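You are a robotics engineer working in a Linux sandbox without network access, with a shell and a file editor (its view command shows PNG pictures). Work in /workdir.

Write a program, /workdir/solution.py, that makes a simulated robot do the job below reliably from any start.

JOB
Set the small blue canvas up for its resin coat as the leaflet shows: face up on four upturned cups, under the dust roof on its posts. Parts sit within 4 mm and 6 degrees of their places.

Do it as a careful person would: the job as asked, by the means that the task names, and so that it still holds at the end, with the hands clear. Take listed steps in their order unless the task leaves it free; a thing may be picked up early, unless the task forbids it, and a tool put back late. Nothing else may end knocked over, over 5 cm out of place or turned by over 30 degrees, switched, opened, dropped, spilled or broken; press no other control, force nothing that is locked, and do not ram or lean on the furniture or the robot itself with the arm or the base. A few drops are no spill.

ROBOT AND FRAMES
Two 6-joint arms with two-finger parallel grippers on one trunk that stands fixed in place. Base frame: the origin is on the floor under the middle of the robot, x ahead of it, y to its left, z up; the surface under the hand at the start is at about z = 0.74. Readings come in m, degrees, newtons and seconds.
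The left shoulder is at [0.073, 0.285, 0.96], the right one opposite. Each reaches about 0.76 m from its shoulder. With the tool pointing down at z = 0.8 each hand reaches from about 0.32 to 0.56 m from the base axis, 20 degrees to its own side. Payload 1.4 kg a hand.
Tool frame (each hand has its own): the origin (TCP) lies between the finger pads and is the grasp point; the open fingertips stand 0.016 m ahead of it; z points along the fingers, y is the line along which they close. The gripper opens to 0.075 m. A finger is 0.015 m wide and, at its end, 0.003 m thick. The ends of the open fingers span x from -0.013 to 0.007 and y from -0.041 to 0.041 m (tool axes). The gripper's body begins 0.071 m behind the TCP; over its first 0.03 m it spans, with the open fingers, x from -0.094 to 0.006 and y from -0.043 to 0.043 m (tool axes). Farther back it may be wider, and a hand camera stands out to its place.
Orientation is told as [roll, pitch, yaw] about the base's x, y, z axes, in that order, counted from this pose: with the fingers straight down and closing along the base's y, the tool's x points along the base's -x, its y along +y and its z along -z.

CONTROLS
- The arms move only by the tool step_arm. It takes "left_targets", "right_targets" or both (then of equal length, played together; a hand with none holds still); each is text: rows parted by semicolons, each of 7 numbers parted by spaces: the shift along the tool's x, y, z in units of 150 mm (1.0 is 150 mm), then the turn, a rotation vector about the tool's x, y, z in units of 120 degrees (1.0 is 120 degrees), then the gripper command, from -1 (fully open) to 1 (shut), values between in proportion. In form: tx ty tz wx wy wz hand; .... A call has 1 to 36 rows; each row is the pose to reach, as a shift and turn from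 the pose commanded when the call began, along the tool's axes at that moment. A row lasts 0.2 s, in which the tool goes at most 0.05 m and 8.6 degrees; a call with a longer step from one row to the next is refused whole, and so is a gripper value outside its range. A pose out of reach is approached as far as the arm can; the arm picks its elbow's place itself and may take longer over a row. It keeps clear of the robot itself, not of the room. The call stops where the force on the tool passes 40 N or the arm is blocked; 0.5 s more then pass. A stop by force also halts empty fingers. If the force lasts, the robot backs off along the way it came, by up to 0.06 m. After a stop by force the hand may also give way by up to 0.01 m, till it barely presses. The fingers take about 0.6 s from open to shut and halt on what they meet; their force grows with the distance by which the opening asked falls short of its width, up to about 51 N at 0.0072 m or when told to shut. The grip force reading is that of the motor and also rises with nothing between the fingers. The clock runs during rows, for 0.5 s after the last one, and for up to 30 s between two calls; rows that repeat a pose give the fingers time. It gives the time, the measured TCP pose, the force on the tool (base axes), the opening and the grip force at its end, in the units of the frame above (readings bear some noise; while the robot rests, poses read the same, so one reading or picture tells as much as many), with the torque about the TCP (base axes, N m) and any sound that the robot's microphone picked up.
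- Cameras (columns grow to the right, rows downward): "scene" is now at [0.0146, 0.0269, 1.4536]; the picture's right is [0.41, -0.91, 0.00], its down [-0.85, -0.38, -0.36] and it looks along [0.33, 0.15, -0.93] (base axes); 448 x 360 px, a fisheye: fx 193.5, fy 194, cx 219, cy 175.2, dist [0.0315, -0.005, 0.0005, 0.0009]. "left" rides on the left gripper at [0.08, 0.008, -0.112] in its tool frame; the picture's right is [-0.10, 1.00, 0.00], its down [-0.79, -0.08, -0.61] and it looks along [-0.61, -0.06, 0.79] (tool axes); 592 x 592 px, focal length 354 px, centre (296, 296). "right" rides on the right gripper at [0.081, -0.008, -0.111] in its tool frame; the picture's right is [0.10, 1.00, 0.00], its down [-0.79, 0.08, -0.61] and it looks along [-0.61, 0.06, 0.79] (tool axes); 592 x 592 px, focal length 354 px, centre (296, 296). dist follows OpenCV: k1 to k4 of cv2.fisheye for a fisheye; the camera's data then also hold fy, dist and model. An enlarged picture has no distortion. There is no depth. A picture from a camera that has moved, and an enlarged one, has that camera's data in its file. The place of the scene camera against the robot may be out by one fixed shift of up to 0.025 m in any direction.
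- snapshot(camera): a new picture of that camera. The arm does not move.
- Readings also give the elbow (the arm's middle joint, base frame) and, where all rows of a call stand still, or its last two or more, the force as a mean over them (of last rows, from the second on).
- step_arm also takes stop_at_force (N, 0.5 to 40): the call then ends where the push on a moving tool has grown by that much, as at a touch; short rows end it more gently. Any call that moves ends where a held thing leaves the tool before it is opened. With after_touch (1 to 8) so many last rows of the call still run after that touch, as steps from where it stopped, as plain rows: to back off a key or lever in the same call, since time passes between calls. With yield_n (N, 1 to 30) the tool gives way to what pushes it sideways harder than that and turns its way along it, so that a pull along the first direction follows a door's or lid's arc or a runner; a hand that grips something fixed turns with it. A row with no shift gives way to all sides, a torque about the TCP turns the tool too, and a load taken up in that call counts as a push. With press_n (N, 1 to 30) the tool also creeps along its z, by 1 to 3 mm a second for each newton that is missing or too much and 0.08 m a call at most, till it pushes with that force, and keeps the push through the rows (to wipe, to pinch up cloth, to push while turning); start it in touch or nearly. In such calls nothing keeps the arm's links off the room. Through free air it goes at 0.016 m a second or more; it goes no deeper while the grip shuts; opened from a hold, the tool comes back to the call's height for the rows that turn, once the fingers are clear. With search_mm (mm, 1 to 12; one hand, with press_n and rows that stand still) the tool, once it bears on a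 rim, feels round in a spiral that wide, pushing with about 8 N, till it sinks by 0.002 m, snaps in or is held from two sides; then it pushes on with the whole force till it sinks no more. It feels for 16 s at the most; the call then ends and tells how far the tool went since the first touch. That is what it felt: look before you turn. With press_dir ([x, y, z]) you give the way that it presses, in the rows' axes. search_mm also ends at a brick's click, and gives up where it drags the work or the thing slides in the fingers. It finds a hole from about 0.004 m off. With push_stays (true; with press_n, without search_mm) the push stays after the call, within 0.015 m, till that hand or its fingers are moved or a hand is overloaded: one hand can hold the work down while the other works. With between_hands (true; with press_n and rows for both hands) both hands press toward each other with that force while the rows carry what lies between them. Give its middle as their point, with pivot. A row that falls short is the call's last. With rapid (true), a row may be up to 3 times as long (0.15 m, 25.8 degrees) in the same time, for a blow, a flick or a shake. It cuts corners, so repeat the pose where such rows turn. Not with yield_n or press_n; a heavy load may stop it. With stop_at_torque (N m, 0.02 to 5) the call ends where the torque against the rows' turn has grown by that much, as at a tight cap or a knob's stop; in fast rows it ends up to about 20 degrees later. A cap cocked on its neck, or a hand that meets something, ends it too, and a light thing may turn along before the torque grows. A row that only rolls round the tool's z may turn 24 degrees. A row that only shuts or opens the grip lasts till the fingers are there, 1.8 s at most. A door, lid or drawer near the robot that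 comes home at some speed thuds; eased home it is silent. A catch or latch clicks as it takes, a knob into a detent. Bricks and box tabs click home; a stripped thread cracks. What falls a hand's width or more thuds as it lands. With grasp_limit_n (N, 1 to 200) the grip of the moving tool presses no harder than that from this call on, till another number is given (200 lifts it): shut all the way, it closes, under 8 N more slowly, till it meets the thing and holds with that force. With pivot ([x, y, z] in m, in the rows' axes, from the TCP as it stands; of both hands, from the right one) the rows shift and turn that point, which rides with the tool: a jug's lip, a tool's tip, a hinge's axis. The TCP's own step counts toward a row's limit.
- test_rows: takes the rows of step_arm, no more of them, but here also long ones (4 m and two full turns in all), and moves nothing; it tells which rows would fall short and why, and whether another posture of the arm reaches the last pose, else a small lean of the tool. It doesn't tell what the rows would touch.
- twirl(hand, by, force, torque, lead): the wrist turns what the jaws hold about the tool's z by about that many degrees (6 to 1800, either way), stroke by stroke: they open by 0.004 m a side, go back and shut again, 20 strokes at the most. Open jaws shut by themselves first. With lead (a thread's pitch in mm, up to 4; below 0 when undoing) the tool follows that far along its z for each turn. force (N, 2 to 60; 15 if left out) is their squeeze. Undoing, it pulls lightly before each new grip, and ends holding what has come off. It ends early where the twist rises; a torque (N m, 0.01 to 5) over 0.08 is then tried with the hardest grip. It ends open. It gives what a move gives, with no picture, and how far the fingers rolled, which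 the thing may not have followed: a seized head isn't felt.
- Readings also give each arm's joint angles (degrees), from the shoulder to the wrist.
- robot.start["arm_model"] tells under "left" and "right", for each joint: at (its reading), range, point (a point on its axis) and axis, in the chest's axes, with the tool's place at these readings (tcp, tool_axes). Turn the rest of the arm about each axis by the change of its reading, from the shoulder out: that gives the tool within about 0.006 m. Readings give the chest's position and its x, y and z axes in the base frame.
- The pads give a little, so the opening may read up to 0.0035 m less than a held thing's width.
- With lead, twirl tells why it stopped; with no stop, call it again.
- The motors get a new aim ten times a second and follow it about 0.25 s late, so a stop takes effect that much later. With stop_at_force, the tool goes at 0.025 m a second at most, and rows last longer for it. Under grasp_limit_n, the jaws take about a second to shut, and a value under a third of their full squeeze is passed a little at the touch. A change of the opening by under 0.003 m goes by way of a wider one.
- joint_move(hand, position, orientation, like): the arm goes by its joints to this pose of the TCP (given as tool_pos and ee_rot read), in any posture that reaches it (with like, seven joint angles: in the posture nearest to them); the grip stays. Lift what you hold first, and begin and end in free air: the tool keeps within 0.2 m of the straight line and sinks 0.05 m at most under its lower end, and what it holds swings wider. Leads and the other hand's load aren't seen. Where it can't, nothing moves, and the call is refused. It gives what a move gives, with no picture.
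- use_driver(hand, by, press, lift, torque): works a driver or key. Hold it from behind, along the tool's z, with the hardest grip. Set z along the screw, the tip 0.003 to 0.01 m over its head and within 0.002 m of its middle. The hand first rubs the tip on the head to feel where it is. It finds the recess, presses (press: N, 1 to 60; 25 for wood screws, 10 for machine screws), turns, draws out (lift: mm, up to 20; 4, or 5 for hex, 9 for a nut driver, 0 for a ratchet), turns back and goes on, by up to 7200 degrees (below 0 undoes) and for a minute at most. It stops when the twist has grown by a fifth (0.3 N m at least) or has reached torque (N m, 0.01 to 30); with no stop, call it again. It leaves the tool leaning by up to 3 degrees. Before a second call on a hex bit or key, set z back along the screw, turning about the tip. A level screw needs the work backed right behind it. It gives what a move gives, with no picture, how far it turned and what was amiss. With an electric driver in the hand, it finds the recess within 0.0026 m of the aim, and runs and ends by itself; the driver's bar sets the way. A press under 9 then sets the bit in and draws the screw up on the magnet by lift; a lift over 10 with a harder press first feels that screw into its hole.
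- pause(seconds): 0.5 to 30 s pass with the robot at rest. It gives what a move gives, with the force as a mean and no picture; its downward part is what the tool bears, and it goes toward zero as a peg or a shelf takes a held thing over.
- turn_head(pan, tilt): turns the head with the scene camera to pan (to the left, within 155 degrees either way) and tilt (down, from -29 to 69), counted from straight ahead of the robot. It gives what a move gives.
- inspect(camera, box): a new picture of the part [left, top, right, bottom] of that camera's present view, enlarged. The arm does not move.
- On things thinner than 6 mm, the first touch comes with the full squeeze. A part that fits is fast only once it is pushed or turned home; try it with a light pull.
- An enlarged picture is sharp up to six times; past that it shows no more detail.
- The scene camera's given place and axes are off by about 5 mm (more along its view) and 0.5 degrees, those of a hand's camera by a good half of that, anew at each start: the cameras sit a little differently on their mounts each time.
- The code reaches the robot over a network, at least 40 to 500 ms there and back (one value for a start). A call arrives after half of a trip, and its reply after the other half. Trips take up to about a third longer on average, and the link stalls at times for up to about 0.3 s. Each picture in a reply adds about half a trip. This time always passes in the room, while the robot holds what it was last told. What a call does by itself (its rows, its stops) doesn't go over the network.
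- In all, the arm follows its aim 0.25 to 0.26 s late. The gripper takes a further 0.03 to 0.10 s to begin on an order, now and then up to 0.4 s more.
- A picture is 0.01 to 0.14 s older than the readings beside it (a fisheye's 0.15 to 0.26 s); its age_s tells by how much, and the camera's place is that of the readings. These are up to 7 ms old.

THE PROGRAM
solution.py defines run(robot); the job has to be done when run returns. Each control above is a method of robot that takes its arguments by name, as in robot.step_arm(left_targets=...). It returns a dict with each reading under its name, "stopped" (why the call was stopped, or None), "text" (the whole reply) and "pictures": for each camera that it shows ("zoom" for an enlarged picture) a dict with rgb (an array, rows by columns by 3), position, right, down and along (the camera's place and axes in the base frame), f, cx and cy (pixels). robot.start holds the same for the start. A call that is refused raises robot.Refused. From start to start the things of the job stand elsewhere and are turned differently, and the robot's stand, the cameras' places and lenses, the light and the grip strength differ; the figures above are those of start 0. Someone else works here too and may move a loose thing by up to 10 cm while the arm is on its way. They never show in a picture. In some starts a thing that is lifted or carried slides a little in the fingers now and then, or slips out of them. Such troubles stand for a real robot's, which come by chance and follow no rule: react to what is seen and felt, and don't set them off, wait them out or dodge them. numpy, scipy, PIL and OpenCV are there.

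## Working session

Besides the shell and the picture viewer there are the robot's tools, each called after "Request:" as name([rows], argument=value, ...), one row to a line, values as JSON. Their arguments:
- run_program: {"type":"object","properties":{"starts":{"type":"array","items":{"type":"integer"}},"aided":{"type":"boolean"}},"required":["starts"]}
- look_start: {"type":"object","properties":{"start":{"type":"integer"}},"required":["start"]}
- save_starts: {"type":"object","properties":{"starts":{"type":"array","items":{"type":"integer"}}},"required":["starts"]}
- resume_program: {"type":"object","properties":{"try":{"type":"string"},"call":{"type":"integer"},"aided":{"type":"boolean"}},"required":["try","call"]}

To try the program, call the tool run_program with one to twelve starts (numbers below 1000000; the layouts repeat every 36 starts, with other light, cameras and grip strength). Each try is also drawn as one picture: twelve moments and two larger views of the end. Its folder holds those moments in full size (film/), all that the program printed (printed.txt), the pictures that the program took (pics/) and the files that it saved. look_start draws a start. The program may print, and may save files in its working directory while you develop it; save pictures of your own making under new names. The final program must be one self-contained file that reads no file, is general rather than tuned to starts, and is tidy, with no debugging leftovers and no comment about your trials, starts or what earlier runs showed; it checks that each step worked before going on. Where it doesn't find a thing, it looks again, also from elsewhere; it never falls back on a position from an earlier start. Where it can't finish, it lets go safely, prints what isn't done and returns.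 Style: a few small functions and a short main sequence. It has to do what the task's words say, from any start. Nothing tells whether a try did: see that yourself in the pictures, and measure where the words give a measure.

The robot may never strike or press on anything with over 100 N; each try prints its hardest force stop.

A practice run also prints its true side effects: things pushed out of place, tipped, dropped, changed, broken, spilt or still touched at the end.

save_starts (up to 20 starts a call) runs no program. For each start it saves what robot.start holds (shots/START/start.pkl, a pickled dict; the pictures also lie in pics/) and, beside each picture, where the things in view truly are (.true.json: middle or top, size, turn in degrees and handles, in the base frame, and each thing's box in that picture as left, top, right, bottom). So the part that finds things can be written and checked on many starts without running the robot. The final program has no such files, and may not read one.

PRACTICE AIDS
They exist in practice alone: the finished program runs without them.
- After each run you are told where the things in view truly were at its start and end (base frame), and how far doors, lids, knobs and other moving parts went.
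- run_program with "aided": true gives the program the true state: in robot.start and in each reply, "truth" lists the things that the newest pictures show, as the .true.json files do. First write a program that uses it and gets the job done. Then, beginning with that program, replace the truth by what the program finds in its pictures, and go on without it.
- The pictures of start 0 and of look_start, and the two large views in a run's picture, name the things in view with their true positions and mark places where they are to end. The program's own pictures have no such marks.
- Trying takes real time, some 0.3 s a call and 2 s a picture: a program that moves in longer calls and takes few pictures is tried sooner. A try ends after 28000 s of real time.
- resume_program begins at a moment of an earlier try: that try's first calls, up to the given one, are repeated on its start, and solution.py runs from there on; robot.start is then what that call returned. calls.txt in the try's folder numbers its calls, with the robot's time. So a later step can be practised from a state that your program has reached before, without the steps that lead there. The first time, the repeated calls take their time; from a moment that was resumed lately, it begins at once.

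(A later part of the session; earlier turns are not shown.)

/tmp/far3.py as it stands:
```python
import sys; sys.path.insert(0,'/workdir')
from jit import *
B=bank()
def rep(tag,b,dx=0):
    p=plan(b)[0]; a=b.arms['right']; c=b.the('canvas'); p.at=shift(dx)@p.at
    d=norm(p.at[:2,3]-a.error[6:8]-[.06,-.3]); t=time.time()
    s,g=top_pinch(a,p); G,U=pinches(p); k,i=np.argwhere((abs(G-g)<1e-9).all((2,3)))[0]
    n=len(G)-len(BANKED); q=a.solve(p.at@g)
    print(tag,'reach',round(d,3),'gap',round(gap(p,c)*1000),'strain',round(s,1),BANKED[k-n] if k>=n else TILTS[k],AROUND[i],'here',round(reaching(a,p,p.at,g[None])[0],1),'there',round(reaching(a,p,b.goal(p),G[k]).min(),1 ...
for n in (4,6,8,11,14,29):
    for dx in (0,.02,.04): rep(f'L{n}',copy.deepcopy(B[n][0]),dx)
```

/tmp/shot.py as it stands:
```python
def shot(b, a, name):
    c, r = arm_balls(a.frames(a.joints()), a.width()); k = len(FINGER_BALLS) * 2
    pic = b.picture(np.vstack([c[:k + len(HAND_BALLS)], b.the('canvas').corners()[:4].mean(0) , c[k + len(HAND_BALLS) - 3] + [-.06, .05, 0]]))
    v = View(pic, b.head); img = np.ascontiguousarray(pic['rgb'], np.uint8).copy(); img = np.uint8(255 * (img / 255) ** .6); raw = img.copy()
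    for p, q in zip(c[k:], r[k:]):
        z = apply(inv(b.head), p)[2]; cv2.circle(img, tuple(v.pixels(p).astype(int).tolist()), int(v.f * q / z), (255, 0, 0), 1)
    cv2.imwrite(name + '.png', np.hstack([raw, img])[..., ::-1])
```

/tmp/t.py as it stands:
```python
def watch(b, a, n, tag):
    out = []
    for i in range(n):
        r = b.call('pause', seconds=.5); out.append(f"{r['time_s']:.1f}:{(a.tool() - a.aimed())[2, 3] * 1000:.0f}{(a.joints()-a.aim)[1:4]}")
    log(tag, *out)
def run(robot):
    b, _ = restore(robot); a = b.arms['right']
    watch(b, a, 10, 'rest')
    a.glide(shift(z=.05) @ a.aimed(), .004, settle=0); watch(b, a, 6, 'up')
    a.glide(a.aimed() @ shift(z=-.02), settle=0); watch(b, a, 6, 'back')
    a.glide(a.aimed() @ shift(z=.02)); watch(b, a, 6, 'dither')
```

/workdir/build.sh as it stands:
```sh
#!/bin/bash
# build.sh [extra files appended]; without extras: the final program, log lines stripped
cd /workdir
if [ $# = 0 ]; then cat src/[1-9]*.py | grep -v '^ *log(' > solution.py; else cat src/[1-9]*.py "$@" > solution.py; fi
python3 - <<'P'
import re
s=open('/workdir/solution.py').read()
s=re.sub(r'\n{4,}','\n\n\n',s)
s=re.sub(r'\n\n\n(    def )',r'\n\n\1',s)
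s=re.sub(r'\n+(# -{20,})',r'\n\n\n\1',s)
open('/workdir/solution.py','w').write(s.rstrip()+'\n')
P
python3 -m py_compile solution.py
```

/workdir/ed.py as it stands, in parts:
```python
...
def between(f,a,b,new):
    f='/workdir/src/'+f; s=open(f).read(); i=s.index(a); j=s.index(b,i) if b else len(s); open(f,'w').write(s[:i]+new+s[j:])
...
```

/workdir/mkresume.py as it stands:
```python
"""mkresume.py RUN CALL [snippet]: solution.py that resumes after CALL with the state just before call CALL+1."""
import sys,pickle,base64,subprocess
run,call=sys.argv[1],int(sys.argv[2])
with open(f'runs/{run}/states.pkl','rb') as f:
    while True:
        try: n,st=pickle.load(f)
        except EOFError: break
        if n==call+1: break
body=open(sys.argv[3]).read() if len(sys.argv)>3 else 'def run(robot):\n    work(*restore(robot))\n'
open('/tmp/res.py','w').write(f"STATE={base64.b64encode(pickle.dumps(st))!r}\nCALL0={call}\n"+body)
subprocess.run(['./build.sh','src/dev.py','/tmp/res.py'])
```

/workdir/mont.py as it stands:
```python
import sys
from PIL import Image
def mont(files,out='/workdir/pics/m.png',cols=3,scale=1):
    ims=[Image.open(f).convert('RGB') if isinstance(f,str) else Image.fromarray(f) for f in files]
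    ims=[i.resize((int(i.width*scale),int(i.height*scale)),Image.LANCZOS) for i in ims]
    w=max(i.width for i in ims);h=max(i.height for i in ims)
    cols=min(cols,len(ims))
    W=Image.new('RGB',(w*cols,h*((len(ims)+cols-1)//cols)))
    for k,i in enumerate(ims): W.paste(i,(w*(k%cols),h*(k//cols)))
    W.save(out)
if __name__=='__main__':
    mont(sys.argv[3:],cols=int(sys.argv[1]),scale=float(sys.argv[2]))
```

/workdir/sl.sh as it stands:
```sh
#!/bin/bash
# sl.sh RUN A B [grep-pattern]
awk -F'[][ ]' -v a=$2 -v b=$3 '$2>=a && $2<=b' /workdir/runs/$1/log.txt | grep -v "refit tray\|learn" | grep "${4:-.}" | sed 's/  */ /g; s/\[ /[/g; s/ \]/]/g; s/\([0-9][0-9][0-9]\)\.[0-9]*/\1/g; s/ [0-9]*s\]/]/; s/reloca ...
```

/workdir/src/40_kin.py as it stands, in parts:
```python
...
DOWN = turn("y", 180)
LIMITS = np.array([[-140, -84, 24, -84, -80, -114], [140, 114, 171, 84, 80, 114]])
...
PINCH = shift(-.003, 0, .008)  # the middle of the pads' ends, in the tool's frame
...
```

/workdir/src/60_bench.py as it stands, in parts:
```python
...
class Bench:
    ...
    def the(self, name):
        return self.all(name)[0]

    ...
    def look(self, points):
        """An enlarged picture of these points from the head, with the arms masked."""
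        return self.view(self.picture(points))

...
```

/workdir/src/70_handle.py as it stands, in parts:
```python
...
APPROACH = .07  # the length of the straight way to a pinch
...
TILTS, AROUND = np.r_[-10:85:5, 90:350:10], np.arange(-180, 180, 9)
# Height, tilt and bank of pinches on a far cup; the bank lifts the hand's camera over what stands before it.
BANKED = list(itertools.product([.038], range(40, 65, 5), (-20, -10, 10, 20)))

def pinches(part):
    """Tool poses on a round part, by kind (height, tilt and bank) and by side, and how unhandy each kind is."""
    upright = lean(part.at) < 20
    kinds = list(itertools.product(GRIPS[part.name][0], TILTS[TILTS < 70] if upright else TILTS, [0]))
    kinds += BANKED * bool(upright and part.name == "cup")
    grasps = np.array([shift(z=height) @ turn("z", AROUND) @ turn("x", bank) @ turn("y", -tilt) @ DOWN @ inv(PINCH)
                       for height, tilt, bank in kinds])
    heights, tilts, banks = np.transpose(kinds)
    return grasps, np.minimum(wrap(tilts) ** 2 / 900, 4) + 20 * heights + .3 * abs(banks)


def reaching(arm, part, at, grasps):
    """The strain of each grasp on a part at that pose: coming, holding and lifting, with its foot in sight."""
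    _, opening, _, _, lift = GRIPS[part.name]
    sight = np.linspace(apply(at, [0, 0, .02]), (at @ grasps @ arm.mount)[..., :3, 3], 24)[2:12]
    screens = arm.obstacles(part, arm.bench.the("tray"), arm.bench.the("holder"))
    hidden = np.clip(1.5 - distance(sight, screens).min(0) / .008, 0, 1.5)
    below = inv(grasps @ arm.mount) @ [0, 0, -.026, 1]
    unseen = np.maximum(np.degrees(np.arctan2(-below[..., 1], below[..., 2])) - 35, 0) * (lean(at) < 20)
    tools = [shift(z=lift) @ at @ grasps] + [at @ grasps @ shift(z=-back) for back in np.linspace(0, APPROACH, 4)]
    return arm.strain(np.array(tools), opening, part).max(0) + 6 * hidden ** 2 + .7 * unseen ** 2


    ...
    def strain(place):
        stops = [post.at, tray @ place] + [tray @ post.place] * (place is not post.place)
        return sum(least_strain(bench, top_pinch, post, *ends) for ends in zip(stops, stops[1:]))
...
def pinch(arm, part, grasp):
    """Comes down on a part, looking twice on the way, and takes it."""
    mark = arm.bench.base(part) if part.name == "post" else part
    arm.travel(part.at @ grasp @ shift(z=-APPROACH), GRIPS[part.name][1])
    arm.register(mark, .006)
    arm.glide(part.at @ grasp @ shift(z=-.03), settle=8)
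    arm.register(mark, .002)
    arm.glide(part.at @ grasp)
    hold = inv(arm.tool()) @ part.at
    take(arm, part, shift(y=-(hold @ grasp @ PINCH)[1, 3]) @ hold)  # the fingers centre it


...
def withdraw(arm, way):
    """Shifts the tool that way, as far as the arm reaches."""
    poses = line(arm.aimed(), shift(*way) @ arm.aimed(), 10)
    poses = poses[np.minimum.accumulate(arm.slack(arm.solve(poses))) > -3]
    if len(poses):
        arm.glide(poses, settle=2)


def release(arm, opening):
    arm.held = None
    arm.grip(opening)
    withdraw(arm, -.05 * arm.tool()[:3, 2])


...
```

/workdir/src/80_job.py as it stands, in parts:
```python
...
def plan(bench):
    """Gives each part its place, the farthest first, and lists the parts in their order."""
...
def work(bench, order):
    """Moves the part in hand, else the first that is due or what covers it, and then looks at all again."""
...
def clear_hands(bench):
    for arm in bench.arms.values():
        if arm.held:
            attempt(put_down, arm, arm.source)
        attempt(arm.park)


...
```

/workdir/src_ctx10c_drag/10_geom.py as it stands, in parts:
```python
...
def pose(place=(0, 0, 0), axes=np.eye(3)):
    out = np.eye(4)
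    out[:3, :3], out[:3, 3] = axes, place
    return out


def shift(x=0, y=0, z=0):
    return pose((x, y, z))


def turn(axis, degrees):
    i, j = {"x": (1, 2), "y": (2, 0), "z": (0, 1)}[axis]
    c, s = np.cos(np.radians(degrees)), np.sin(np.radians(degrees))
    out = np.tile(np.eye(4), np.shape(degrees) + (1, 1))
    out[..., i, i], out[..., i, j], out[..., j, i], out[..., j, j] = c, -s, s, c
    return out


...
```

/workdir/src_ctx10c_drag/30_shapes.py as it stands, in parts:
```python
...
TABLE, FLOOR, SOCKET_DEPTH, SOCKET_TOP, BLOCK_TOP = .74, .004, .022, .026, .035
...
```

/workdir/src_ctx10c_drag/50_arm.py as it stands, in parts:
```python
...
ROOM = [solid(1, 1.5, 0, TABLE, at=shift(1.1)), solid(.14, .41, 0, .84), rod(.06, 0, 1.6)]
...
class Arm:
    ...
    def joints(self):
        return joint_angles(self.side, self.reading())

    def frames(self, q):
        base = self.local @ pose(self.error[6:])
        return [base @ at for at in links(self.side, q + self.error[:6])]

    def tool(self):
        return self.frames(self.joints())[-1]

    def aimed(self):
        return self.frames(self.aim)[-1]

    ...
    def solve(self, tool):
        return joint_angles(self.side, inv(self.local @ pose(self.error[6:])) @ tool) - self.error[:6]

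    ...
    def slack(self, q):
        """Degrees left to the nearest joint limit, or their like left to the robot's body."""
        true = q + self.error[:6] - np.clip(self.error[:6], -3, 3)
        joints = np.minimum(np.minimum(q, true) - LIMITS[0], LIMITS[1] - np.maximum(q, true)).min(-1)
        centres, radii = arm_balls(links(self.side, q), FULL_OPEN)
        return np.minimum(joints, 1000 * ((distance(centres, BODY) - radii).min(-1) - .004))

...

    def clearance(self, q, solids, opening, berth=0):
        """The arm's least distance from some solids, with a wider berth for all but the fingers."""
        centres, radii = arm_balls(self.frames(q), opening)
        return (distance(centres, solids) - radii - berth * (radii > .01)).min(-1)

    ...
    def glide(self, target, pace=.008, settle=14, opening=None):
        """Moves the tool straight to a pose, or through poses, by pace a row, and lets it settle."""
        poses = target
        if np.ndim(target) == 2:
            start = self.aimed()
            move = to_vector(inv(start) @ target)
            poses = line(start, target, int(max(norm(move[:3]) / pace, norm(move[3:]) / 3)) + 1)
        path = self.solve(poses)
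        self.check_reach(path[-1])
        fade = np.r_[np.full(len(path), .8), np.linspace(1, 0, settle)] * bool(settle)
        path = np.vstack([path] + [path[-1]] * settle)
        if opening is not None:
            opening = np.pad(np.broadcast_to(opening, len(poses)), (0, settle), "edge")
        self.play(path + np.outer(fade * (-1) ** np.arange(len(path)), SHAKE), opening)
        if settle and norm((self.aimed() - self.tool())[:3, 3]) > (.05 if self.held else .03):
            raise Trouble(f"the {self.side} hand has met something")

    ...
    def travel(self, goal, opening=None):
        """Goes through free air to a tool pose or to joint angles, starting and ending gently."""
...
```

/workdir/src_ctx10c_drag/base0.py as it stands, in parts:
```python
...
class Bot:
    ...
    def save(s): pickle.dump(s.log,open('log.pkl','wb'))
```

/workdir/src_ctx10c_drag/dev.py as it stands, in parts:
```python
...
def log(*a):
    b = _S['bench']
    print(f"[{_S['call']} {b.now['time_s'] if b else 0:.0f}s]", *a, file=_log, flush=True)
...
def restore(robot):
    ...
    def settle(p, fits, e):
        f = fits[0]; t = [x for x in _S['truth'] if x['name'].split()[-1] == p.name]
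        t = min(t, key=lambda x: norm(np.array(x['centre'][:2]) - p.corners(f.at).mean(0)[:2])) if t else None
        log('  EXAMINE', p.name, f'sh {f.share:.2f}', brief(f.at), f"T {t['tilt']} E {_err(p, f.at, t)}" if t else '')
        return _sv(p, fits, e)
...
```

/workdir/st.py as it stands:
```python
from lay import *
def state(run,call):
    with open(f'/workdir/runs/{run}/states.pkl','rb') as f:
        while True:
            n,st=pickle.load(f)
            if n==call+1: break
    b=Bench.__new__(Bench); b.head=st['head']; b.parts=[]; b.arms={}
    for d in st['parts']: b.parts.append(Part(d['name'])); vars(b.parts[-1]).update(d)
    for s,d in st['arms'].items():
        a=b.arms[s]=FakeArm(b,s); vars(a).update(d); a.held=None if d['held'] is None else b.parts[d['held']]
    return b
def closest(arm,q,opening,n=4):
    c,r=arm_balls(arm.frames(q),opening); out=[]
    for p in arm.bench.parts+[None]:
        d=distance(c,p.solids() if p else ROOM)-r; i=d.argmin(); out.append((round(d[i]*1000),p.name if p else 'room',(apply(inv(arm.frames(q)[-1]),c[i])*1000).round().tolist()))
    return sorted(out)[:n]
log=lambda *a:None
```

```bash
cd /workdir; cat > /tmp/e.py <<'E'
import sys; sys.path.insert(0,'/workdir'); from ed import *
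sub(H,'''# Height, tilt and bank of pinches on a far cup; the bank lifts the hand's camera over what stands before it.
BANKED = list(itertools.product([.038], range(40, 65, 5), (-20, -10, 10, 20)))''',
'''# Height, tilt and bank of pinches on a far cup. Banked by about its taper, a hand that comes slantwise reaches farther.
BANKED = list(itertools.product([.036], range(28, 62, 2), (-10, 10)))''')
sub(H,'.3 * abs(banks)','abs(banks) / 3')
sub(A,'''        """Moves the tool straight to a pose, or through poses, by pace a row, and lets it settle."""
        poses = target
        if np.ndim(target) == 2:
            start = self.aimed()
''','''        """Moves the tool straight to a pose, or through poses, by pace a row, and lets it settle."""
        poses = target
        if np.ndim(target) == 2:
            start, elbow = self.aimed(), min(self.aim[2], self.solve(target)[2])
            pace = min(pace, np.interp(elbow, [30, 50, 70], [.001, .0025, .008]))  # a stretched arm swings easily
''')
E
python3 /tmp/e.py; sed -i 's/for dx in (0,.02,.04)/for dx in (0,.02)/' /tmp/far3.py; python3 /tmp/far3.py | sed "s/, \[[-0-9., ]*\])/)/g"
```

```text
L4 reach 0.587 gap 145 strain 2.6 40 9 here 0.1 there 0.0 [-6. 56. 75.  7. 11. 12.] [(21, 'room'), (24, 'post')] 0.3
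L4 reach 0.607 gap 164 strain 3.1 40 9 here 0.6 there 0.0 [-6. 60. 66. 12. 11. 12.] [(21, 'room'), (37, 'holder')] 0.2
L6 reach 0.614 gap 32 strain 17.6 (0.036, 30, 10) -45 here 11.0 there 1.5 [  2.  72.  38.  38. -15. -45.] [(3, 'canvas'), (19, 'room')] 0.2
L6 reach 0.634 gap 52 strain 12.6 (0.036, 34, 10) -18 here 6.3 there 1.0 [ -1.  73.  38.  30.  -2. -19.] [(15, 'canvas'), (19, 'room')] 0.2
L8 reach 0.653 gap 73 strain 11.7 (0.036, 46, 10) -36 here 4.4 there 0.8 [  2.  70.  51.  15. -20. -28.] [(14, 'canvas'), (18, 'tray')] 0.2
L8 reach 0.673 gap 93 strain 18.0 (0.036, 46, 10) -36 here 10.8 there 0.8 [  2.  78.  33.  24. -20. -28.] [(12, 'leaflet'), (13, 'canvas')] 0.2
L11 reach 0.628 gap 26 strain 24.7 (0.036, 34, 10) -9 here 18.7 there 0.6 [  3.  70.  44.  31.   3. -13.] [(11, 'canvas'), (19, 'room')] 0.2
L11 reach 0.648 gap 46 strain 21.4 (0.036, 36, -10) 27 here 15.2 there 0.7 [ 4. 77. 32. 35.  7. 26.] [(10, 'canvas'), (19, 'room')] 0.2
L14 reach 0.613 gap 21 strain 22.1 (0.036, 32, -10) 9 here 16.4 there 0.6 [-2. 68. 48. 31. -2.  9.] [(11, 'canvas'), (17, 'post')] 0.2
L14 reach 0.633 gap 41 strain 12.5 (0.036, 34, 10) -36 here 6.6 there 0.6 [ -3.  74.  38.  36. -10. -39.] [(7, 'post'), (12, 'canvas')] 0.2
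L29 reach 0.698 gap 139 strain 58.5 (0.036, 50, -10) 18 here 50.4 there 1.3 [-6. 83. 27. 25. 13. 20.] [(0, 'cup'), (14, 'holder')] 0.2
L29 reach 0.717 gap 159 strain 102.9 (0.036, 58, -10) 18 here 67.0 there 28.1 [-7. 85. 30. 14. 17. 18.] [(4, 'room'), (19, 'canvas')] 0.2
```

```bash
cd /workdir; cat > /tmp/far5.py <<'E'
import sys; sys.path.insert(0,'/workdir')
from st import *
b=state('059_start29',42); a=b.arms['right']; p=plan(b)[0]
print(a.mount[:3]*[1,1,1,1000], b.the('leaflet').at[:2,3])
for tilt,bank,ar in [(56,10,-36),(54,10,-36),(54,10,-45),(54,-10,27),(52,-10,27),(54,-10,18)]:
    T=p.at@shift(z=.036)@turn('z',ar)@turn('x',bank)@turn('y',-tilt)@DOWN@inv(PINCH)
    print(tilt,bank,ar,'total',reaching(a,p,p.at,(inv(p.at)@T)[None]).round(1))
    for nm,t in [('lift',shift(z=.025)@T),('at',T),('23',T@shift(z=-.023)),('47',T@shift(z=-.047)),('70',T@shift(z=-.07))]:
        q=a.solve(t); print('   ',nm,a.strain(t[None],.07,p).round(0),a.slack(q).round(0),[x[:2] for x in closest(a,q,.07,3) if x[1]!='cup'][:2],end='')
    print()
E
python3 /tmp/far5.py; cd runs/061_start29; python3 -c "
from PIL import Image
im=Image.open('b3.png'); im.crop((100,260,200,345)).resize((700,595),Image.LANCZOS).save('/workdir/pics/m.png')"; ls pics | head -3; cat pics/*zoom.json | head -c 300
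```

```text
[[   0.1    -0.79   -0.61   84.28]
 [   1.      0.08    0.06   -9.71]
 [   0.     -0.61    0.79 -116.06]] [0.71 0.06]
56 10 -36 total [100.]
    lift [13.] 14.0 [(9, 'canvas'), (35, 'room')]    at [14.] 14.0 [(9, 'canvas'), (10, 'room')]    23 [60.] 18.0 [(-9, 'canvas'), (19, 'block')]    47 [99.] 18.0 [(-18, 'canvas'), (14, 'block')]    70 [43.] 20.0 [(-5, 'canvas'), (22, 'block')]
54 10 -36 total [68.2]
    lift [15.] 8.0 [(10, 'canvas'), (40, 'block')]    at [17.] 8.0 [(8, 'canvas'), (15, 'room')]    23 [61.] 18.0 [(-9, 'canvas'), (20, 'block')]    47 [67.] 18.0 [(-11, 'canvas'), (18, 'block')]    70 [22.] 20.0 [(2, 'canvas'), (27, 'block')]
54 10 -45 total [1000.]
    lift [1000.] -12.0 [(20, 'canvas'), (47, 'room')]    at [1000.] -12.0 [(17, 'canvas'), (22, 'room')]    23 [16.] 11.0 [(8, 'canvas'), (28, 'room')]    47 [24.] 18.0 [(2, 'canvas'), (42, 'block')]    70 [4.] 19.0 [(14, 'canvas'), (49, 'block')]
54 -10 27 total [95.6]
    lift [8.] 8.0 [(25, 'canvas'), (28, 'post')]    at [9.] 8.0 [(15, 'room'), (16, 'holder')]    23 [11.] 18.0 [(9, 'holder'), (10, 'post')]    47 [54.] 18.0 [(-8, 'post'), (16, 'holder')]    70 [96.] 20.0 [(-17, 'post'), (20, 'post')]
52 -10 27 total [103.4]
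    lift [22.] -2.0 [(25, 'canvas'), (28, 'post')]    at [19.] -0.0 [(18, 'holder'), (18, 'room')]    23 [10.] 18.0 [(10, 'post'), (14, 'holder')]    47 [54.] 18.0 [(-7, 'post'), (23, 'holder')]    70 [103.] 19.0 [(-18, 'post'), (20, 'post')]
54 -10 18 total [60.3]
    lift [26.] 17.0 [(2, 'canvas'), (24, 'holder')]    at [32.] 17.0 [(0, 'canvas'), (8, 'holder')]    23 [42.] 18.0 [(-4, 'canvas'), (4, 'holder')]    47 [44.] 19.0 [(-5, 'post'), (4, 'canvas')]    70 [60.] 20.0 [(-9, 'post'), (11, 'post')]
068_left.json
068_left.png
069_right.json
{"position": [0.0368, -0.0146, 1.4677], "right": [-0.1731, -0.9849, 0.0], "down": [-0.8352, 0.1468, -0.53], "along": [0.522, -0.0917, -0.848], "f": 1127.8, "cx": -15.1, "cy": 506.9, "age_s": 0.182}{"position": [0.0368, -0.0146, 1.4677], "right": [-0.1731, -0.9849, 0.0], "down": [-0.8352, 0.1468, -0.
```

```bash
cd /workdir; cat > /tmp/e.py <<'E'
import sys; sys.path.insert(0,'/workdir'); from ed import *
sub(H,'''def reaching(arm, part, at, grasps):''','''def backed(tool, length):
    """Tool poses drawn back along the fingers or, where the camera hangs low behind them, more steeply."""
    low = (tool[..., 2, 0] < -.62) & (tool[..., 2, 3] < TABLE + .06)
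    way = tool[..., 2] * np.where(low[..., None], [.22, .22, 1, 0], 1)
    return tool - length * (way / norm(way, axis=-1, keepdims=True))[..., None] * [0, 0, 0, 1]


def reaching(arm, part, at, grasps):''')
sub(H,'[at @ grasps @ shift(z=-back) for back in','[backed(at @ grasps, back) for back in')
sub(H,'arm.travel(part.at @ grasp @ shift(z=-APPROACH), ','arm.travel(backed(part.at @ grasp, APPROACH), ')
sub(H,'arm.glide(part.at @ grasp @ shift(z=-.03), settle=8)','arm.glide(backed(part.at @ grasp, .03), settle=8)')
sub(H,'withdraw(arm, -.05 * arm.tool()[:3, 2])','withdraw(arm, (backed(arm.tool(), .05) - arm.tool())[:3, 3])')
sub(H,'''    if len(poses):
        arm.glide(poses, settle=2)''','''    if len(poses):
        arm.glide(poses[-1], norm(way) / 9.5, 2)''')
E
python3 /tmp/e.py;  python3 /tmp/far3.py | sed "s/, \[[-0-9., ]*\])/)/g"
```

```text
L4 reach 0.587 gap 145 strain 2.6 40 9 here 0.1 there 0.0 [-6. 56. 75.  7. 11. 12.] [(21, 'room'), (24, 'post')] 0.2
L4 reach 0.607 gap 164 strain 3.1 40 9 here 0.6 there 0.0 [-6. 60. 66. 12. 11. 12.] [(21, 'room'), (37, 'holder')] 0.2
L6 reach 0.614 gap 32 strain 17.6 (0.036, 30, 10) -45 here 11.0 there 1.5 [  2.  72.  38.  38. -15. -45.] [(3, 'canvas'), (19, 'room')] 0.1
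L6 reach 0.634 gap 52 strain 12.6 (0.036, 34, 10) -18 here 6.3 there 1.0 [ -1.  73.  38.  30.  -2. -19.] [(15, 'canvas'), (19, 'room')] 0.1
L8 reach 0.653 gap 73 strain 11.7 (0.036, 46, 10) -36 here 4.4 there 0.8 [  2.  70.  51.  15. -20. -28.] [(14, 'canvas'), (18, 'tray')] 0.2
L8 reach 0.673 gap 93 strain 18.0 (0.036, 46, 10) -36 here 10.8 there 0.8 [  2.  78.  33.  24. -20. -28.] [(12, 'leaflet'), (13, 'canvas')] 0.1
L11 reach 0.628 gap 26 strain 24.7 (0.036, 34, 10) -9 here 18.7 there 0.6 [  3.  70.  44.  31.   3. -13.] [(11, 'canvas'), (19, 'room')] 0.1
L11 reach 0.648 gap 46 strain 21.4 (0.036, 36, -10) 27 here 15.2 there 0.7 [ 4. 77. 32. 35.  7. 26.] [(10, 'canvas'), (19, 'room')] 0.1
L14 reach 0.613 gap 21 strain 22.1 (0.036, 32, -10) 9 here 16.4 there 0.6 [-2. 68. 48. 31. -2.  9.] [(11, 'canvas'), (17, 'post')] 0.2
L14 reach 0.633 gap 41 strain 12.5 (0.036, 34, 10) -36 here 6.6 there 0.6 [ -3.  74.  38.  36. -10. -39.] [(7, 'post'), (12, 'canvas')] 0.1
L29 reach 0.698 gap 139 strain 32.0 (0.036, 54, -10) 27 here 12.7 there 12.0 [-9. 82. 32. 20. 24. 26.] [(15, 'room'), (16, 'holder')] 0.1
L29 reach 0.717 gap 159 strain 48.9 (0.036, 56, 10) -18 here 28.4 there 13.0 [ -4.  85.  27.  16.  -5. -20.] [(9, 'canvas'), (10, 'room')] 0.1
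```

```bash
cd /workdir; cat > /tmp/one.py <<'E'
TRIES = 3
def run(robot):
    b, _ = restore(robot); order = plan(b)
    work(b, order[:1]); clear_hands(b)
E
python3 mkresume.py 059_start29 42 /tmp/one.py
```

```text
(no output)
```

Request:
resume_program(try="059_start29", call=42, aided=true)

```text
start 29: the program ran to its end; ended at 197 s after 62 calls; force stops 0; side effects: none; picture: runs/063_start29/film.png
truly, at the start (base frame, m): drip tray middle [0.413, -0.055, 0.753], turned 99.0 degrees; riser cup middle [0.279, -0.259, 0.762], turned 0.0 degrees; riser cup middle [0.354, -0.328, 0.762], turned 155.0 degrees; riser cup middle [0.33, -0.428, 0.762], turned -71.0 degrees; riser cup middle [0.731, -0.35, 0.762], turned 180.0 degrees; small blue canvas middle [0.495, -0.302, 0.784], turned -94.0 degrees; roof post middle [0.403, -0.426, 0.804], turned -91.0 degrees; roof post middle [0.447, -0.426, 0.804], turned -91.0 degrees; roof post middle [0.491, -0.427, 0.804], turned -91.0 degrees; roof post middle [0.535, -0.427, 0.804], turned -91.0 degrees; dust roof middle [0.45, 0.227, 0.766], turned -90.0 degrees; yellow t-shirt middle [0.443, -0.681, 0.766], its own corners (two of the hem, then the upper outer ends) [[0.461, -0.689, 0.741], [0.427, -0.631, 0.741], [0.405, -0.594, 0.745], [0.509, -0.754, 0.741]], the middle of its top edge [0.442, -0.566, 0.741], 24% lying open; post holder middle [0.469, -0.427, 0.753], turned -91.0 degrees; canvas block middle [0.495, -0.302, 0.757], turned -94.0 degrees; coating leaflet middle [0.685, 0.057, 0.873], turned -86.0 degrees
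truly, at the end (base frame, m): drip tray middle [0.413, -0.055, 0.753], turned 99.0 degrees; riser cup middle [0.731, -0.35, 0.762], turned 180.0 degrees; small blue canvas middle [0.495, -0.302, 0.784], turned -94.0 degrees; roof post middle [0.403, -0.426, 0.804], turned -91.0 degrees; roof post middle [0.447, -0.426, 0.804], turned -91.0 degrees; roof post middle [0.491, -0.427, 0.804], turned -91.0 degrees; roof post middle [0.535, -0.427, 0.804], turned -91.0 degrees; dust roof middle [0.45, 0.227, 0.766], turned -90.0 degrees; brown carton right bottom flap middle [0.326, 0.73, 0.744], turned to -0.0 degrees (shut 90.0, open 0.0); brown carton back bottom flap middle [0.322, 0.765, 0.751], turned to 0.0 degrees (shut 90.0, open 0.0); yellow t-shirt middle [0.443, -0.681, 0.766], its own corners (two of the hem, then the upper outer ends) [[0.461, -0.689, 0.741], [0.427, -0.631, 0.741], [0.405, -0.594, 0.745], [0.509, -0.754, 0.741]], the middle of its top edge [0.442, -0.566, 0.741], 24% lying open; brown carton right wall middle [0.411, 0.73, 0.744], turned to 2.0 degrees (shut 90.0, open 0.0); red tape gun middle [0.445, 0.489, 0.769], turned 10.0 degrees; brown carton back wall middle [0.411, 0.765, 0.751], turned to 178.0 degrees (shut 90.0, open 0.0)
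truly, parts that move: brown carton right bottom flap turns from 90 (shut) to 0 (open) degrees: -0 at the start, -0 to -0 on the way, -0 at the end; brown carton back bottom flap turns from 90 (shut) to 0 (open) degrees: 0 at the start, 0 to 0 on the way, 0 at the end; brown carton right wall turns from 90 (shut) to 0 (open) degrees: 2 at the start, 2 to 2 on the way, 2 at the end; brown carton back wall turns from 90 (shut) to 0 (open) degrees: 178 at the start, 178 to 178 on the way, 178 at the end
Trouble: the right arm cannot reach there
Trouble: the right arm cannot reach there
Trouble: the right arm cannot reach there
```

```bash
cd /workdir; W=170 ./sl.sh 063_start29 42 90 | grep -v "/update\|rr post"
```

```text
[46] == cup [752 -351 740] yaw -0.0 lean 0.0 -> [473 0.2 744] yaw 98.7 lean 0.0
[46] easiest right 32.0
[47] pinch/travel r n25 [725 -367 855] lag [-0.2 -5.4 10.7] q [-10 66 47 21 24 27] w 70.0 g 0.0 F [-12.4, 3.0, 1.4]
[48] fit1 pinch/register cup sh 1.00 n 60 [757 -350 744] yaw -0.0 lean 0.3 d [5.6 1.2 4.9] T [731, -350, 762] 180 0 E [8.2 1.6 5.4]
[49] pinch/glide r n34 [734 -357 805] lag [-1.6 0.3 -1.4] q [-9 76 37 21 24 27] w 70.0 g 0.1 F [4.2, -0.4, -1.0]
[50] fit2 pinch/register cup sh 1.00 n 60 [756 -353 738] yaw -0.4 lean 0.3 d [3.8 -2.2 -1.8] T [731, -350, 762] 180 0 E [6.6 -1.7 -1.3]
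[50] TROUBLE the right arm cannot reach there
[52] release/grip r n4 [730 -355 807] lag [-1.9 0.1 -1.2] q [-9 76 38 21 24 27] w 75.1 g 0.0 F [0.5, 0.1, 0.4]
[53] withdraw/glide r n36 [692 -365 833] lag [-1.8 4.5 -4.2] q [-10 61 61 14 25 28] w 75.1 g 0.1 F [5.9, -2.4, -2.0]
[54] park/travel r n22 [126 -566 1007] lag [3.7 -4.3 -0.3] q [-75 -1 99 73 0 0] w 75.1 g 0.1 F [1.8, -4.4, 1.5]
[61] fit5 rr canvas sh 0.92 n 220 [514 -303 775] yaw 86.6 lean 0.0 d [0. 0. 0.] T [495, -302, 784] -94.0 0 E [1.4 0. 0.]
[61] fit6 rr canvas sh 0.92 n 220 [514 -303 775] yaw 86.6 lean 0.0 d [0. -0. 0.] T [495, -302, 784] -94.0 0 E [1.4 0. 0.]
[62] fit7 rr canvas sh 0.93 n 222 [514 -303 775] yaw 86.6 lean 0.0 d [0. 0. 0.] T [495, -302, 784] -94.0 0 E [1.4 0. 0.]
[62] fit8 rr canvas sh 0.93 n 222 [514 -303 775] yaw 86.6 lean 0.0 d [0. -0. 0.] T [495, -302, 784] -94.0 0 E [1.4 0. 0.]
[67] fit13 rr cup sh 1.00 n 60 [752 -351 740] yaw -0.0 lean 0.0 d [-0. -0. 0.] T [731, -350, 762] 180 0 E [2.7 0.4 0.5]
[68] fit14 rr cup sh 1.00 n 60 [752 -351 740] yaw -0.0 lean 0.0 d [0. -0. 0.] T [731, -350, 762] 180 0 E [2.7 0.4 0.5]
[68] == cup [752 -351 740] yaw -0.0 lean 0.0 -> [473 0.2 744] yaw 98.7 lean 0.0
[68] easiest right 32.5
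[69] pinch/travel r n26 [722 -365 852] lag [-2.6 -3.9 7.6] q [-10 66 47 21 24 27] w 70.1 g 0.1 F [-8.4, 1.5, 0.4]
[70] fit15 pinch/register cup sh 1.00 n 60 [757 -349 742] yaw -0.0 lean 0.2 d [5. 1.5 2.2] T [731, -350, 762] 180 0 E [7.6 1.9 2.7]
[71] pinch/glide r n35 [734 -358 799] lag [-2.1 -0.7 -7.7] q [-9 77 37 21 24 26] w 70.1 g 0.0 F [-11.7, 3.4, 0.8]
[72] fit16 pinch/register cup sh 1.00 n 60 [755 -354 737] yaw -0.5 lean 0.4 d [3.2 -3.5 -2.5] T [731, -350, 762] 180 0 E [6. -3. -2.]
[72] TROUBLE the right arm cannot reach there
[74] release/grip r n4 [731 -354 804] lag [-0.9 0.4 -4.6] q [-9 77 37 21 24 26] w 75.2 g 0.0 F [1.5, -0.5, 0.1]
[75] withdraw/glide r n36 [694 -366 832] lag [0.2 2.2 -5.5] q [-11 62 60 14 25 28] w 75.2 g 0.0 F [6.4, -0.7, -1.8]
[76] park/travel r n22 [126 -566 1007] lag [3.8 -4.5 -0.7] q [-75 -1 100 73 0 0] w 75.2 g 0.1 F [1.8, -1.9, 2.1]
[83] fit19 rr canvas sh 0.92 n 221 [514 -303 775] yaw 86.5 lean 0.0 d [-0. -0. 0.] T [495, -302, 784] -94.0 0 E [1.4 0. 0.]
[83] fit20 rr canvas sh 0.92 n 220 [514 -303 775] yaw 86.5 lean 0.0 d [-0. -0. 0.] T [495, -302, 784] -94.0 0 E [1.4 0. 0.]
[84] fit21 rr canvas sh 0.92 n 220 [514 -303 775] yaw 86.6 lean 0.0 d [-0. -0. 0.] T [495, -302, 784] -94.0 0 E [1.4 -0. 0.]
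[84] fit22 rr canvas sh 0.91 n 219 [514 -303 775] yaw 86.6 lean 0.0 d [-0. 0. 0.] T [495, -302, 784] -94.0 0 E [1.4 0. 0.]
[85] fit23 rr cup sh 1.00 n 60 [752 -351 740] yaw -0.0 lean 0.0 d [0. -0. 0.] T [731, -350, 762] 180 0 E [2.7 0.4 0.5]
[86] fit24 rr cup sh 1.00 n 60 [752 -351 740] yaw -0.0 lean 0.0 d [0. -0. 0.] T [731, -350, 762] 180 0 E [2.7 0.4 0.5]
[86] == cup [752 -351 740] yaw -0.0 lean 0.0 -> [473 0.2 744] yaw 98.7 lean 0.0
[86] easiest right 32.5
[87] pinch/travel r n26 [724 -366 855] lag [-0.7 -4.8 10.1] q [-10 66 48 21 24 27] w 69.7 g 0.0 F [-12.7, 3.0, 0.6]
[88] fit25 pinch/register cup sh 1.00 n 60 [757 -350 743] yaw -0.0 lean 0.2 d [4.8 1.4 3.3] T [731, -350, 762] 180 0 E [7.4 1.7 3.8]
[89] pinch/glide r n34 [734 -357 802] lag [-2.2 0.3 -4.4] q [-9 76 37 21 24 27] w 69.7 g 0.0 F [-0.1, -0.7, -0.6]
[90] fit26 pinch/register cup sh 0.98 n 59 [757 -353 739] yaw -0.4 lean 0.1 d [4.7 -1.6 -0.5] T [731, -350, 762] 180 0 E [7.5 -1.2 0.]
[90] TROUBLE the right arm cannot reach there
```

```bash
cd /workdir; cat > /tmp/e.py <<'E'
import sys; sys.path.insert(0,'/workdir'); from ed import *
sub(A,'''    def clearance(self, q''','''    def nearest(self, tool):
        """That pose or, where the elbow would be all but straight, one a few millimetres short of it."""
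        inward = np.cross((0, 0, 1), self.frames(self.solve(tool))[0][:3, 1])
        poses = [pose(inward * short) @ tool for short in np.linspace(0, .008, 17)]
        return next((at for at in poses if self.solve(at)[2] > LIMITS[0, 2] + 4), poses[-1])

    def clearance(self, q''')
sub(H,'''arm.glide(backed(part.at @ grasp, .03), settle=8)''','''arm.glide(arm.nearest(backed(part.at @ grasp, .03)), settle=8)''')
sub(H,'''    arm.glide(part.at @ grasp)
''','''    arm.glide(arm.nearest(part.at @ grasp))
''')
E
python3 /tmp/e.py; python3 mkresume.py 059_start29 42 /tmp/one.py
```

```text
(no output)
```

Request:
resume_program(try="059_start29", call=42, aided=true)

```text
start 29: the program ran to its end; ended at 269 s after 78 calls; force stops 0; side effects: none; picture: runs/064_start29/film.png
truly, at the start (base frame, m): drip tray middle [0.413, -0.055, 0.753], turned 99.0 degrees; riser cup middle [0.279, -0.259, 0.762], turned 0.0 degrees; riser cup middle [0.354, -0.328, 0.762], turned 155.0 degrees; riser cup middle [0.33, -0.428, 0.762], turned -71.0 degrees; riser cup middle [0.731, -0.35, 0.762], turned 180.0 degrees; small blue canvas middle [0.495, -0.302, 0.784], turned -94.0 degrees; roof post middle [0.403, -0.426, 0.804], turned -91.0 degrees; roof post middle [0.447, -0.426, 0.804], turned -91.0 degrees; roof post middle [0.491, -0.427, 0.804], turned -91.0 degrees; roof post middle [0.535, -0.427, 0.804], turned -91.0 degrees; dust roof middle [0.45, 0.227, 0.766], turned -90.0 degrees; yellow t-shirt middle [0.443, -0.681, 0.766], its own corners (two of the hem, then the upper outer ends) [[0.461, -0.689, 0.741], [0.427, -0.631, 0.741], [0.405, -0.594, 0.745], [0.509, -0.754, 0.741]], the middle of its top edge [0.442, -0.566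, 0.741], 24% lying open; post holder middle [0.469, -0.427, 0.753], turned -91.0 degrees; canvas block middle [0.495, -0.302, 0.757], turned -94.0 degrees; coating leaflet middle [0.685, 0.057, 0.873], turned -86.0 degrees
truly, at the end (base frame, m): drip tray middle [0.413, -0.055, 0.753], turned 99.0 degrees; riser cup middle [0.767, -0.349, 0.762], turned -175.0 degrees; small blue canvas middle [0.478, -0.304, 0.784], turned -88.0 degrees; roof post middle [0.403, -0.426, 0.804], turned -91.0 degrees; roof post middle [0.447, -0.426, 0.804], turned -91.0 degrees; roof post middle [0.491, -0.427, 0.804], turned -91.0 degrees; roof post middle [0.535, -0.427, 0.804], turned -91.0 degrees; dust roof middle [0.45, 0.227, 0.766], turned -90.0 degrees; brown carton right bottom flap middle [0.326, 0.73, 0.744], turned to -0.0 degrees (shut 90.0, open 0.0); brown carton back bottom flap middle [0.322, 0.765, 0.751], turned to 0.0 degrees (shut 90.0, open 0.0); yellow t-shirt middle [0.443, -0.681, 0.766], its own corners (two of the hem, then the upper outer ends) [[0.461, -0.689, 0.741], [0.427, -0.631, 0.741], [0.405, -0.594, 0.745], [0.509, -0.754, 0.741]], the middle of its top edge [0.442, -0.566, 0.741], 24% lying open; brown carton right wall middle [0.411, 0.73, 0.744], turned to 2.0 degrees (shut 90.0, open 0.0); red tape gun middle [0.445, 0.489, 0.769], turned 10.0 degrees; brown carton back wall middle [0.411, 0.765, 0.751], turned to 178.0 degrees (shut 90.0, open 0.0)
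truly, parts that move: brown carton right bottom flap turns from 90 (shut) to 0 (open) degrees: -0 at the start, -0 to -0 on the way, -0 at the end; brown carton back bottom flap turns from 90 (shut) to 0 (open) degrees: 0 at the start, 0 to 0 on the way, 0 at the end; brown carton right wall turns from 90 (shut) to 0 (open) degrees: 2 at the start, 2 to 2 on the way, 2 at the end; brown carton back wall turns from 90 (shut) to 0 (open) degrees: 178 at the start, 178 to 178 on the way, 178 at the end
Trouble: the fingers missed the cup
Trouble: the fingers missed the cup
Trouble: the fingers missed the cup
```

```bash
cd /workdir; W=170 ./sl.sh 064_start29 42 84 | grep -v "/update\|rr post\|rr canvas"
```

```text
[46] == cup [752 -351 740] yaw -0.0 lean 0.0 -> [473 0.2 744] yaw 98.7 lean 0.0
[46] easiest right 32.0
[47] pinch/travel r n25 [724 -367 854] lag [-0.8 -5.5 9.3] q [-10 66 47 21 24 27] w 70.0 g 0.0 F [-2.5, 0.9, 2.7]
[48] fit1 pinch/register cup sh 1.00 n 60 [756 -350 742] yaw -0.0 lean 0.2 d [4.7 1.3 2.] T [731, -350, 762] 180 0 E [7.3 1.7 2.5]
[49] pinch/glide r n35 [735 -358 808] lag [-0.6 -0.4 1.6] q [-9 76 37 21 24 26] w 70.0 g 0.1 F [-0.9, 0.4, 0.2]
[50] fit2 pinch/register cup sh 1.00 n 60 [756 -353 740] yaw -0.5 lean 0.2 d [4.2 -2.5 0.5] T [731, -350, 762] 180 0 E [6.9 -2.1 1.]
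[52] pinch/glide r n44 [738 -354 773] lag [-2.1 -0.1 -4.8] q [-8 84 29 22 23 26] w 70.0 g 0.1 F [-6.5, 1.1, 1.0]
[53] take/grip r n8 [741 -354 780] lag [1. -0.5 1.8] q [-8 83 29 21 23 26] w 0.0 g 11.6 F [1.1, -0.4, -1.0]
[53] TROUBLE the fingers missed the cup
[55] release/grip r n4 [738 -354 773] lag [-1.6 0. -4.9] q [-8 84 28 22 23 26] w 30.1 g 0.1 F [1.8, -1.1, -1.1]
[57] withdraw/glide r n53 [725 -359 823] lag [-1.1 -0.8 -2.6] q [-9 72 42 21 24 26] w 30.1 g 0.0 F [4.2, -1.1, -0.2]
[58] park/travel r n27 [125 -565 1006] lag [2.7 -3.5 -1.7] q [-75 -1 100 73 1 1] w 30.1 g 0.2 F [3.0, -4.0, 2.9]
[71] fit14 rr cup sh 0.98 n 59 [768 -339 740] yaw -0.0 lean 0.0 d [16.4 11.6 0.] T [747, -338, 762] -176 0 E [3.1 -0.1 0.5]
[72] fit15 rr cup sh 0.98 n 59 [768 -339 740] yaw -0.0 lean 0.0 d [16.4 11.6 0.] T [747, -338, 762] -176 0 E [3.1 -0.1 0.5]
[72] == cup [768 -339 740] yaw -0.0 lean 0.0 -> [473 0.2 744] yaw 98.7 lean 0.0
[74] second_sight/travel r n21 [652 -338 883] lag [-1.8 -2.1 7.7] q [0 60 43 49 -7 21] w 74.8 g 0.0 F [5.5, 0.2, 1.7]
[75] fit16 second_sight/register tray sh 0.00 n 0 [431 -56.8 740] yaw 98.7 lean 0.0 d [0. 0. 0.] T [413, -55, 753] 99.0 0 E [0. 0. 0.]
[76] park/travel r n21 [123 -561 1005] lag [1. 1.1 -2.8] q [-74 -1 100 74 -1 0] w 74.8 g 0.0 F [0.5, -2.1, 0.3]
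[76] EXAMINE cup sh 0.98 [769 -339 739] yaw -0.0 lean 0.1 T 0 E [4.3 -0.1 -0.2]
[76] easiest right 45.5
[77] pinch/travel r n21 [741 -329 853] lag [0.4 -1. 10.] q [0 67 46 17 -16 -27] w 70.1 g 0.0 F [-9.1, -0.6, 1.3]
[78] fit17 pinch/register cup sh 0.97 n 58 [772 -338 742] yaw 0.0 lean 0.3 d [2.9 1.3 3.3] T [747, -338, 762] -176 0 E [7.2 1.2 3.1]
[79] pinch/glide r n35 [751 -334 801] lag [-1.6 -0.9 -3.9] q [0 78 36 17 -16 -27] w 70.1 g 0.1 F [-2.2, -0.2, 0.1]
[80] fit18 pinch/register cup sh 0.82 n 49 [775 -340 739] yaw 0.2 lean 0.1 d [6. -0.4 0.] T [747, -338, 762] -176 0 E [10.3 -0.6 -0.2]
[82] pinch/glide r n44 [752 -337 769] lag [-1.9 -0.7 -8.1] q [-1 88 23 20 -15 -26] w 70.1 g 0.1 F [7.3, -1.2, -0.7]
[83] take/grip r n8 [750 -336 767] lag [-3.6 0.2 -10.] q [-1 86 27 18 -15 -26] w 0.2 g 0.0 F [-6.0, -0.5, -0.2]
[83] TROUBLE the fingers missed the cup
```

```bash
cd /workdir; cat > /tmp/e.py <<'E'
import sys; sys.path.insert(0,'/workdir'); from ed import *
between(A,'    def nearest(self','    def clearance(self, q','''    def reachable(self, tool):
        """That pose or, where the elbow would be all but straight, one tilted a little more about the pinch."""
        poses = tool @ PINCH @ turn("y", np.linspace(0, -4, 17)) @ inv(PINCH)
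        return next((at for at in poses if self.solve(at)[2] > LIMITS[0, 2] + 4), poses[-1])

''')
sub(H,'arm.nearest(','arm.reachable(')
sub(H,'product([.036], range','product([.038], range')
E
python3 /tmp/e.py; cat /tmp/shot.py /tmp/one.py > /tmp/t.py; cat >> /tmp/t.py <<'E'
TRIES = 1
_take = take
def take(arm, part, hold):
    arm.look(); shot(arm.bench, arm, 'a'); log('room', arm.clearance(arm.joints(), ROOM[:1], .07) * 1000); _take(arm, part, hold); arm.look()
E
python3 mkresume.py 059_start29 42 /tmp/t.py
```

```text
(no output)
```

Request:
resume_program(try="059_start29", call=42, aided=true)

```text
start 29: the program ran to its end; ended at 150 s after 32 calls; force stops 0; side effects: none; picture: runs/065_start29/film.png
truly, at the start (base frame, m): drip tray middle [0.413, -0.055, 0.753], turned 99.0 degrees; riser cup middle [0.279, -0.259, 0.762], turned 0.0 degrees; riser cup middle [0.354, -0.328, 0.762], turned 155.0 degrees; riser cup middle [0.33, -0.428, 0.762], turned -71.0 degrees; riser cup middle [0.731, -0.35, 0.762], turned 180.0 degrees; small blue canvas middle [0.495, -0.302, 0.784], turned -94.0 degrees; roof post middle [0.403, -0.426, 0.804], turned -91.0 degrees; roof post middle [0.447, -0.426, 0.804], turned -91.0 degrees; roof post middle [0.491, -0.427, 0.804], turned -91.0 degrees; roof post middle [0.535, -0.427, 0.804], turned -91.0 degrees; dust roof middle [0.45, 0.227, 0.766], turned -90.0 degrees; yellow t-shirt middle [0.443, -0.681, 0.766], its own corners (two of the hem, then the upper outer ends) [[0.461, -0.689, 0.741], [0.427, -0.631, 0.741], [0.405, -0.594, 0.745], [0.509, -0.754, 0.741]], the middle of its top edge [0.442, -0.566, 0.741], 24% lying open; post holder middle [0.469, -0.427, 0.753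], turned -91.0 degrees; canvas block middle [0.495, -0.302, 0.757], turned -94.0 degrees; coating leaflet middle [0.685, 0.057, 0.873], turned -86.0 degrees
truly, at the end (base frame, m): drip tray middle [0.413, -0.055, 0.753], turned 99.0 degrees; riser cup middle [0.747, -0.336, 0.762], turned -169.0 degrees; small blue canvas middle [0.495, -0.302, 0.784], turned -94.0 degrees; roof post middle [0.403, -0.426, 0.804], turned -91.0 degrees; roof post middle [0.447, -0.426, 0.804], turned -91.0 degrees; roof post middle [0.491, -0.427, 0.804], turned -91.0 degrees; roof post middle [0.535, -0.427, 0.804], turned -91.0 degrees; dust roof middle [0.45, 0.227, 0.766], turned -90.0 degrees; brown carton right bottom flap middle [0.326, 0.73, 0.744], turned to -0.0 degrees (shut 90.0, open 0.0); brown carton back bottom flap middle [0.322, 0.765, 0.751], turned to 0.0 degrees (shut 90.0, open 0.0); yellow t-shirt middle [0.443, -0.681, 0.766], its own corners (two of the hem, then the upper outer ends) [[0.461, -0.689, 0.741], [0.427, -0.631, 0.741], [0.405, -0.594, 0.745], [0.509, -0.754, 0.741]], the middle of its top edge [0.442, -0.566, 0.741], 24% lying open; brown carton right wall middle [0.411, 0.73, 0.744], turned to 2.0 degrees (shut 90.0, open 0.0); red tape gun middle [0.445, 0.489, 0.769], turned 10.0 degrees; brown carton back wall middle [0.411, 0.765, 0.751], turned to 178.0 degrees (shut 90.0, open 0.0)
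truly, parts that move: brown carton right bottom flap turns from 90 (shut) to 0 (open) degrees: -0 at the start, -0 to -0 on the way, -0 at the end; brown carton back bottom flap turns from 90 (shut) to 0 (open) degrees: 0 at the start, 0 to 0 on the way, 0 at the end; brown carton right wall turns from 90 (shut) to 0 (open) degrees: 2 at the start, 2 to 2 on the way, 2 at the end; brown carton back wall turns from 90 (shut) to 0 (open) degrees: 178 at the start, 178 to 178 on the way, 178 at the end
Trouble: the fingers missed the cup
```

```bash
cd /workdir; W=170 ./sl.sh 065_start29 42 100 | grep -v "/update\|rr post\|rr canvas\| tray sh"
```

```text
[46] == cup [752 -351 740] yaw -0.0 lean 0.0 -> [473 0.2 744] yaw 98.7 lean 0.0
[46] easiest right 30.2
[47] pinch/travel r n25 [722 -366 852] lag [-2.6 -5. 5.6] q [-10 66 47 22 24 27] w 70.0 g 0.0 F [-3.3, 0.9, 1.4]
[48] fit1 pinch/register cup sh 1.00 n 60 [757 -350 742] yaw -0.0 lean 0.2 d [5.2 1.3 2.5] T [731, -350, 762] 180 0 E [7.8 1.7 3.]
[49] pinch/glide r n35 [734 -358 807] lag [-2. -0.7 -1.7] q [-9 76 38 21 24 26] w 70.0 g 0.1 F [-1.6, 0.6, -0.2]
[50] fit2 pinch/register cup sh 1.00 n 60 [756 -353 740] yaw -0.5 lean 0.1 d [4.3 -2.3 0.] T [731, -350, 762] 180 0 E [6.9 -1.9 0.5]
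[52] pinch/glide r n46 [742 -356 772] lag [-1.9 -1.4 -7.5] q [-9 85 27 21 24 25] w 70.0 g 0.1 F [-1.2, 0.6, 0.6]
[54] room 6.030012130737304
[55] take/grip r n8 [746 -355 786] lag [2.1 -0.6 6.2] q [-9 83 29 19 24 25] w 0.4 g 0.0 F [-2.4, 0.9, 1.2]
[55] TROUBLE the fingers missed the cup
[57] release/grip r n4 [746 -355 785] lag [2. -0.7 5.6] q [-9 84 28 20 24 25] w 30.2 g 0.0 F [0.9, -0.9, -0.1]
[59] withdraw/glide r n52 [728 -358 819] lag [-1.3 1.5 -8.] q [-9 72 43 18 25 26] w 30.2 g 0.0 F [11.3, -2.3, -2.2]
[60] park/travel r n26 [126 -565 1006] lag [3.4 -3.3 -1.8] q [-75 -2 100 73 0 0] w 30.2 g 0.0 F [2.2, 0.8, -0.9]
[73] fit14 rr cup sh 0.97 n 58 [768 -337 740] yaw -0.0 lean 0.0 d [16. 13.9 0.] T [747, -336, 762] -169 0 E [2.7 0.3 0.5]
[74] fit15 rr cup sh 0.97 n 58 [768 -337 740] yaw -0.0 lean 0.0 d [16. 13.9 0.] T [747, -336, 762] -169 0 E [2.7 0.3 0.5]
```

```bash
cd /workdir/runs/065_start29; ls pics | grep right.png; f=$(ls pics/*right.png | tail -1); python3 -c "
from PIL import Image; import numpy as np
im=Image.open('$f'); a=np.array(im)/255; Image.fromarray(np.uint8(255*a**.6)).crop((170,130,430,390)).resize((650,650),Image.LANCZOS).save('/tmp/a.png')"; python3 /workdir/mont.py 2 1 /tmp/a.png a.png
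```

```text
057_right.png
061_right.png
064_right.png
068_right.png
```

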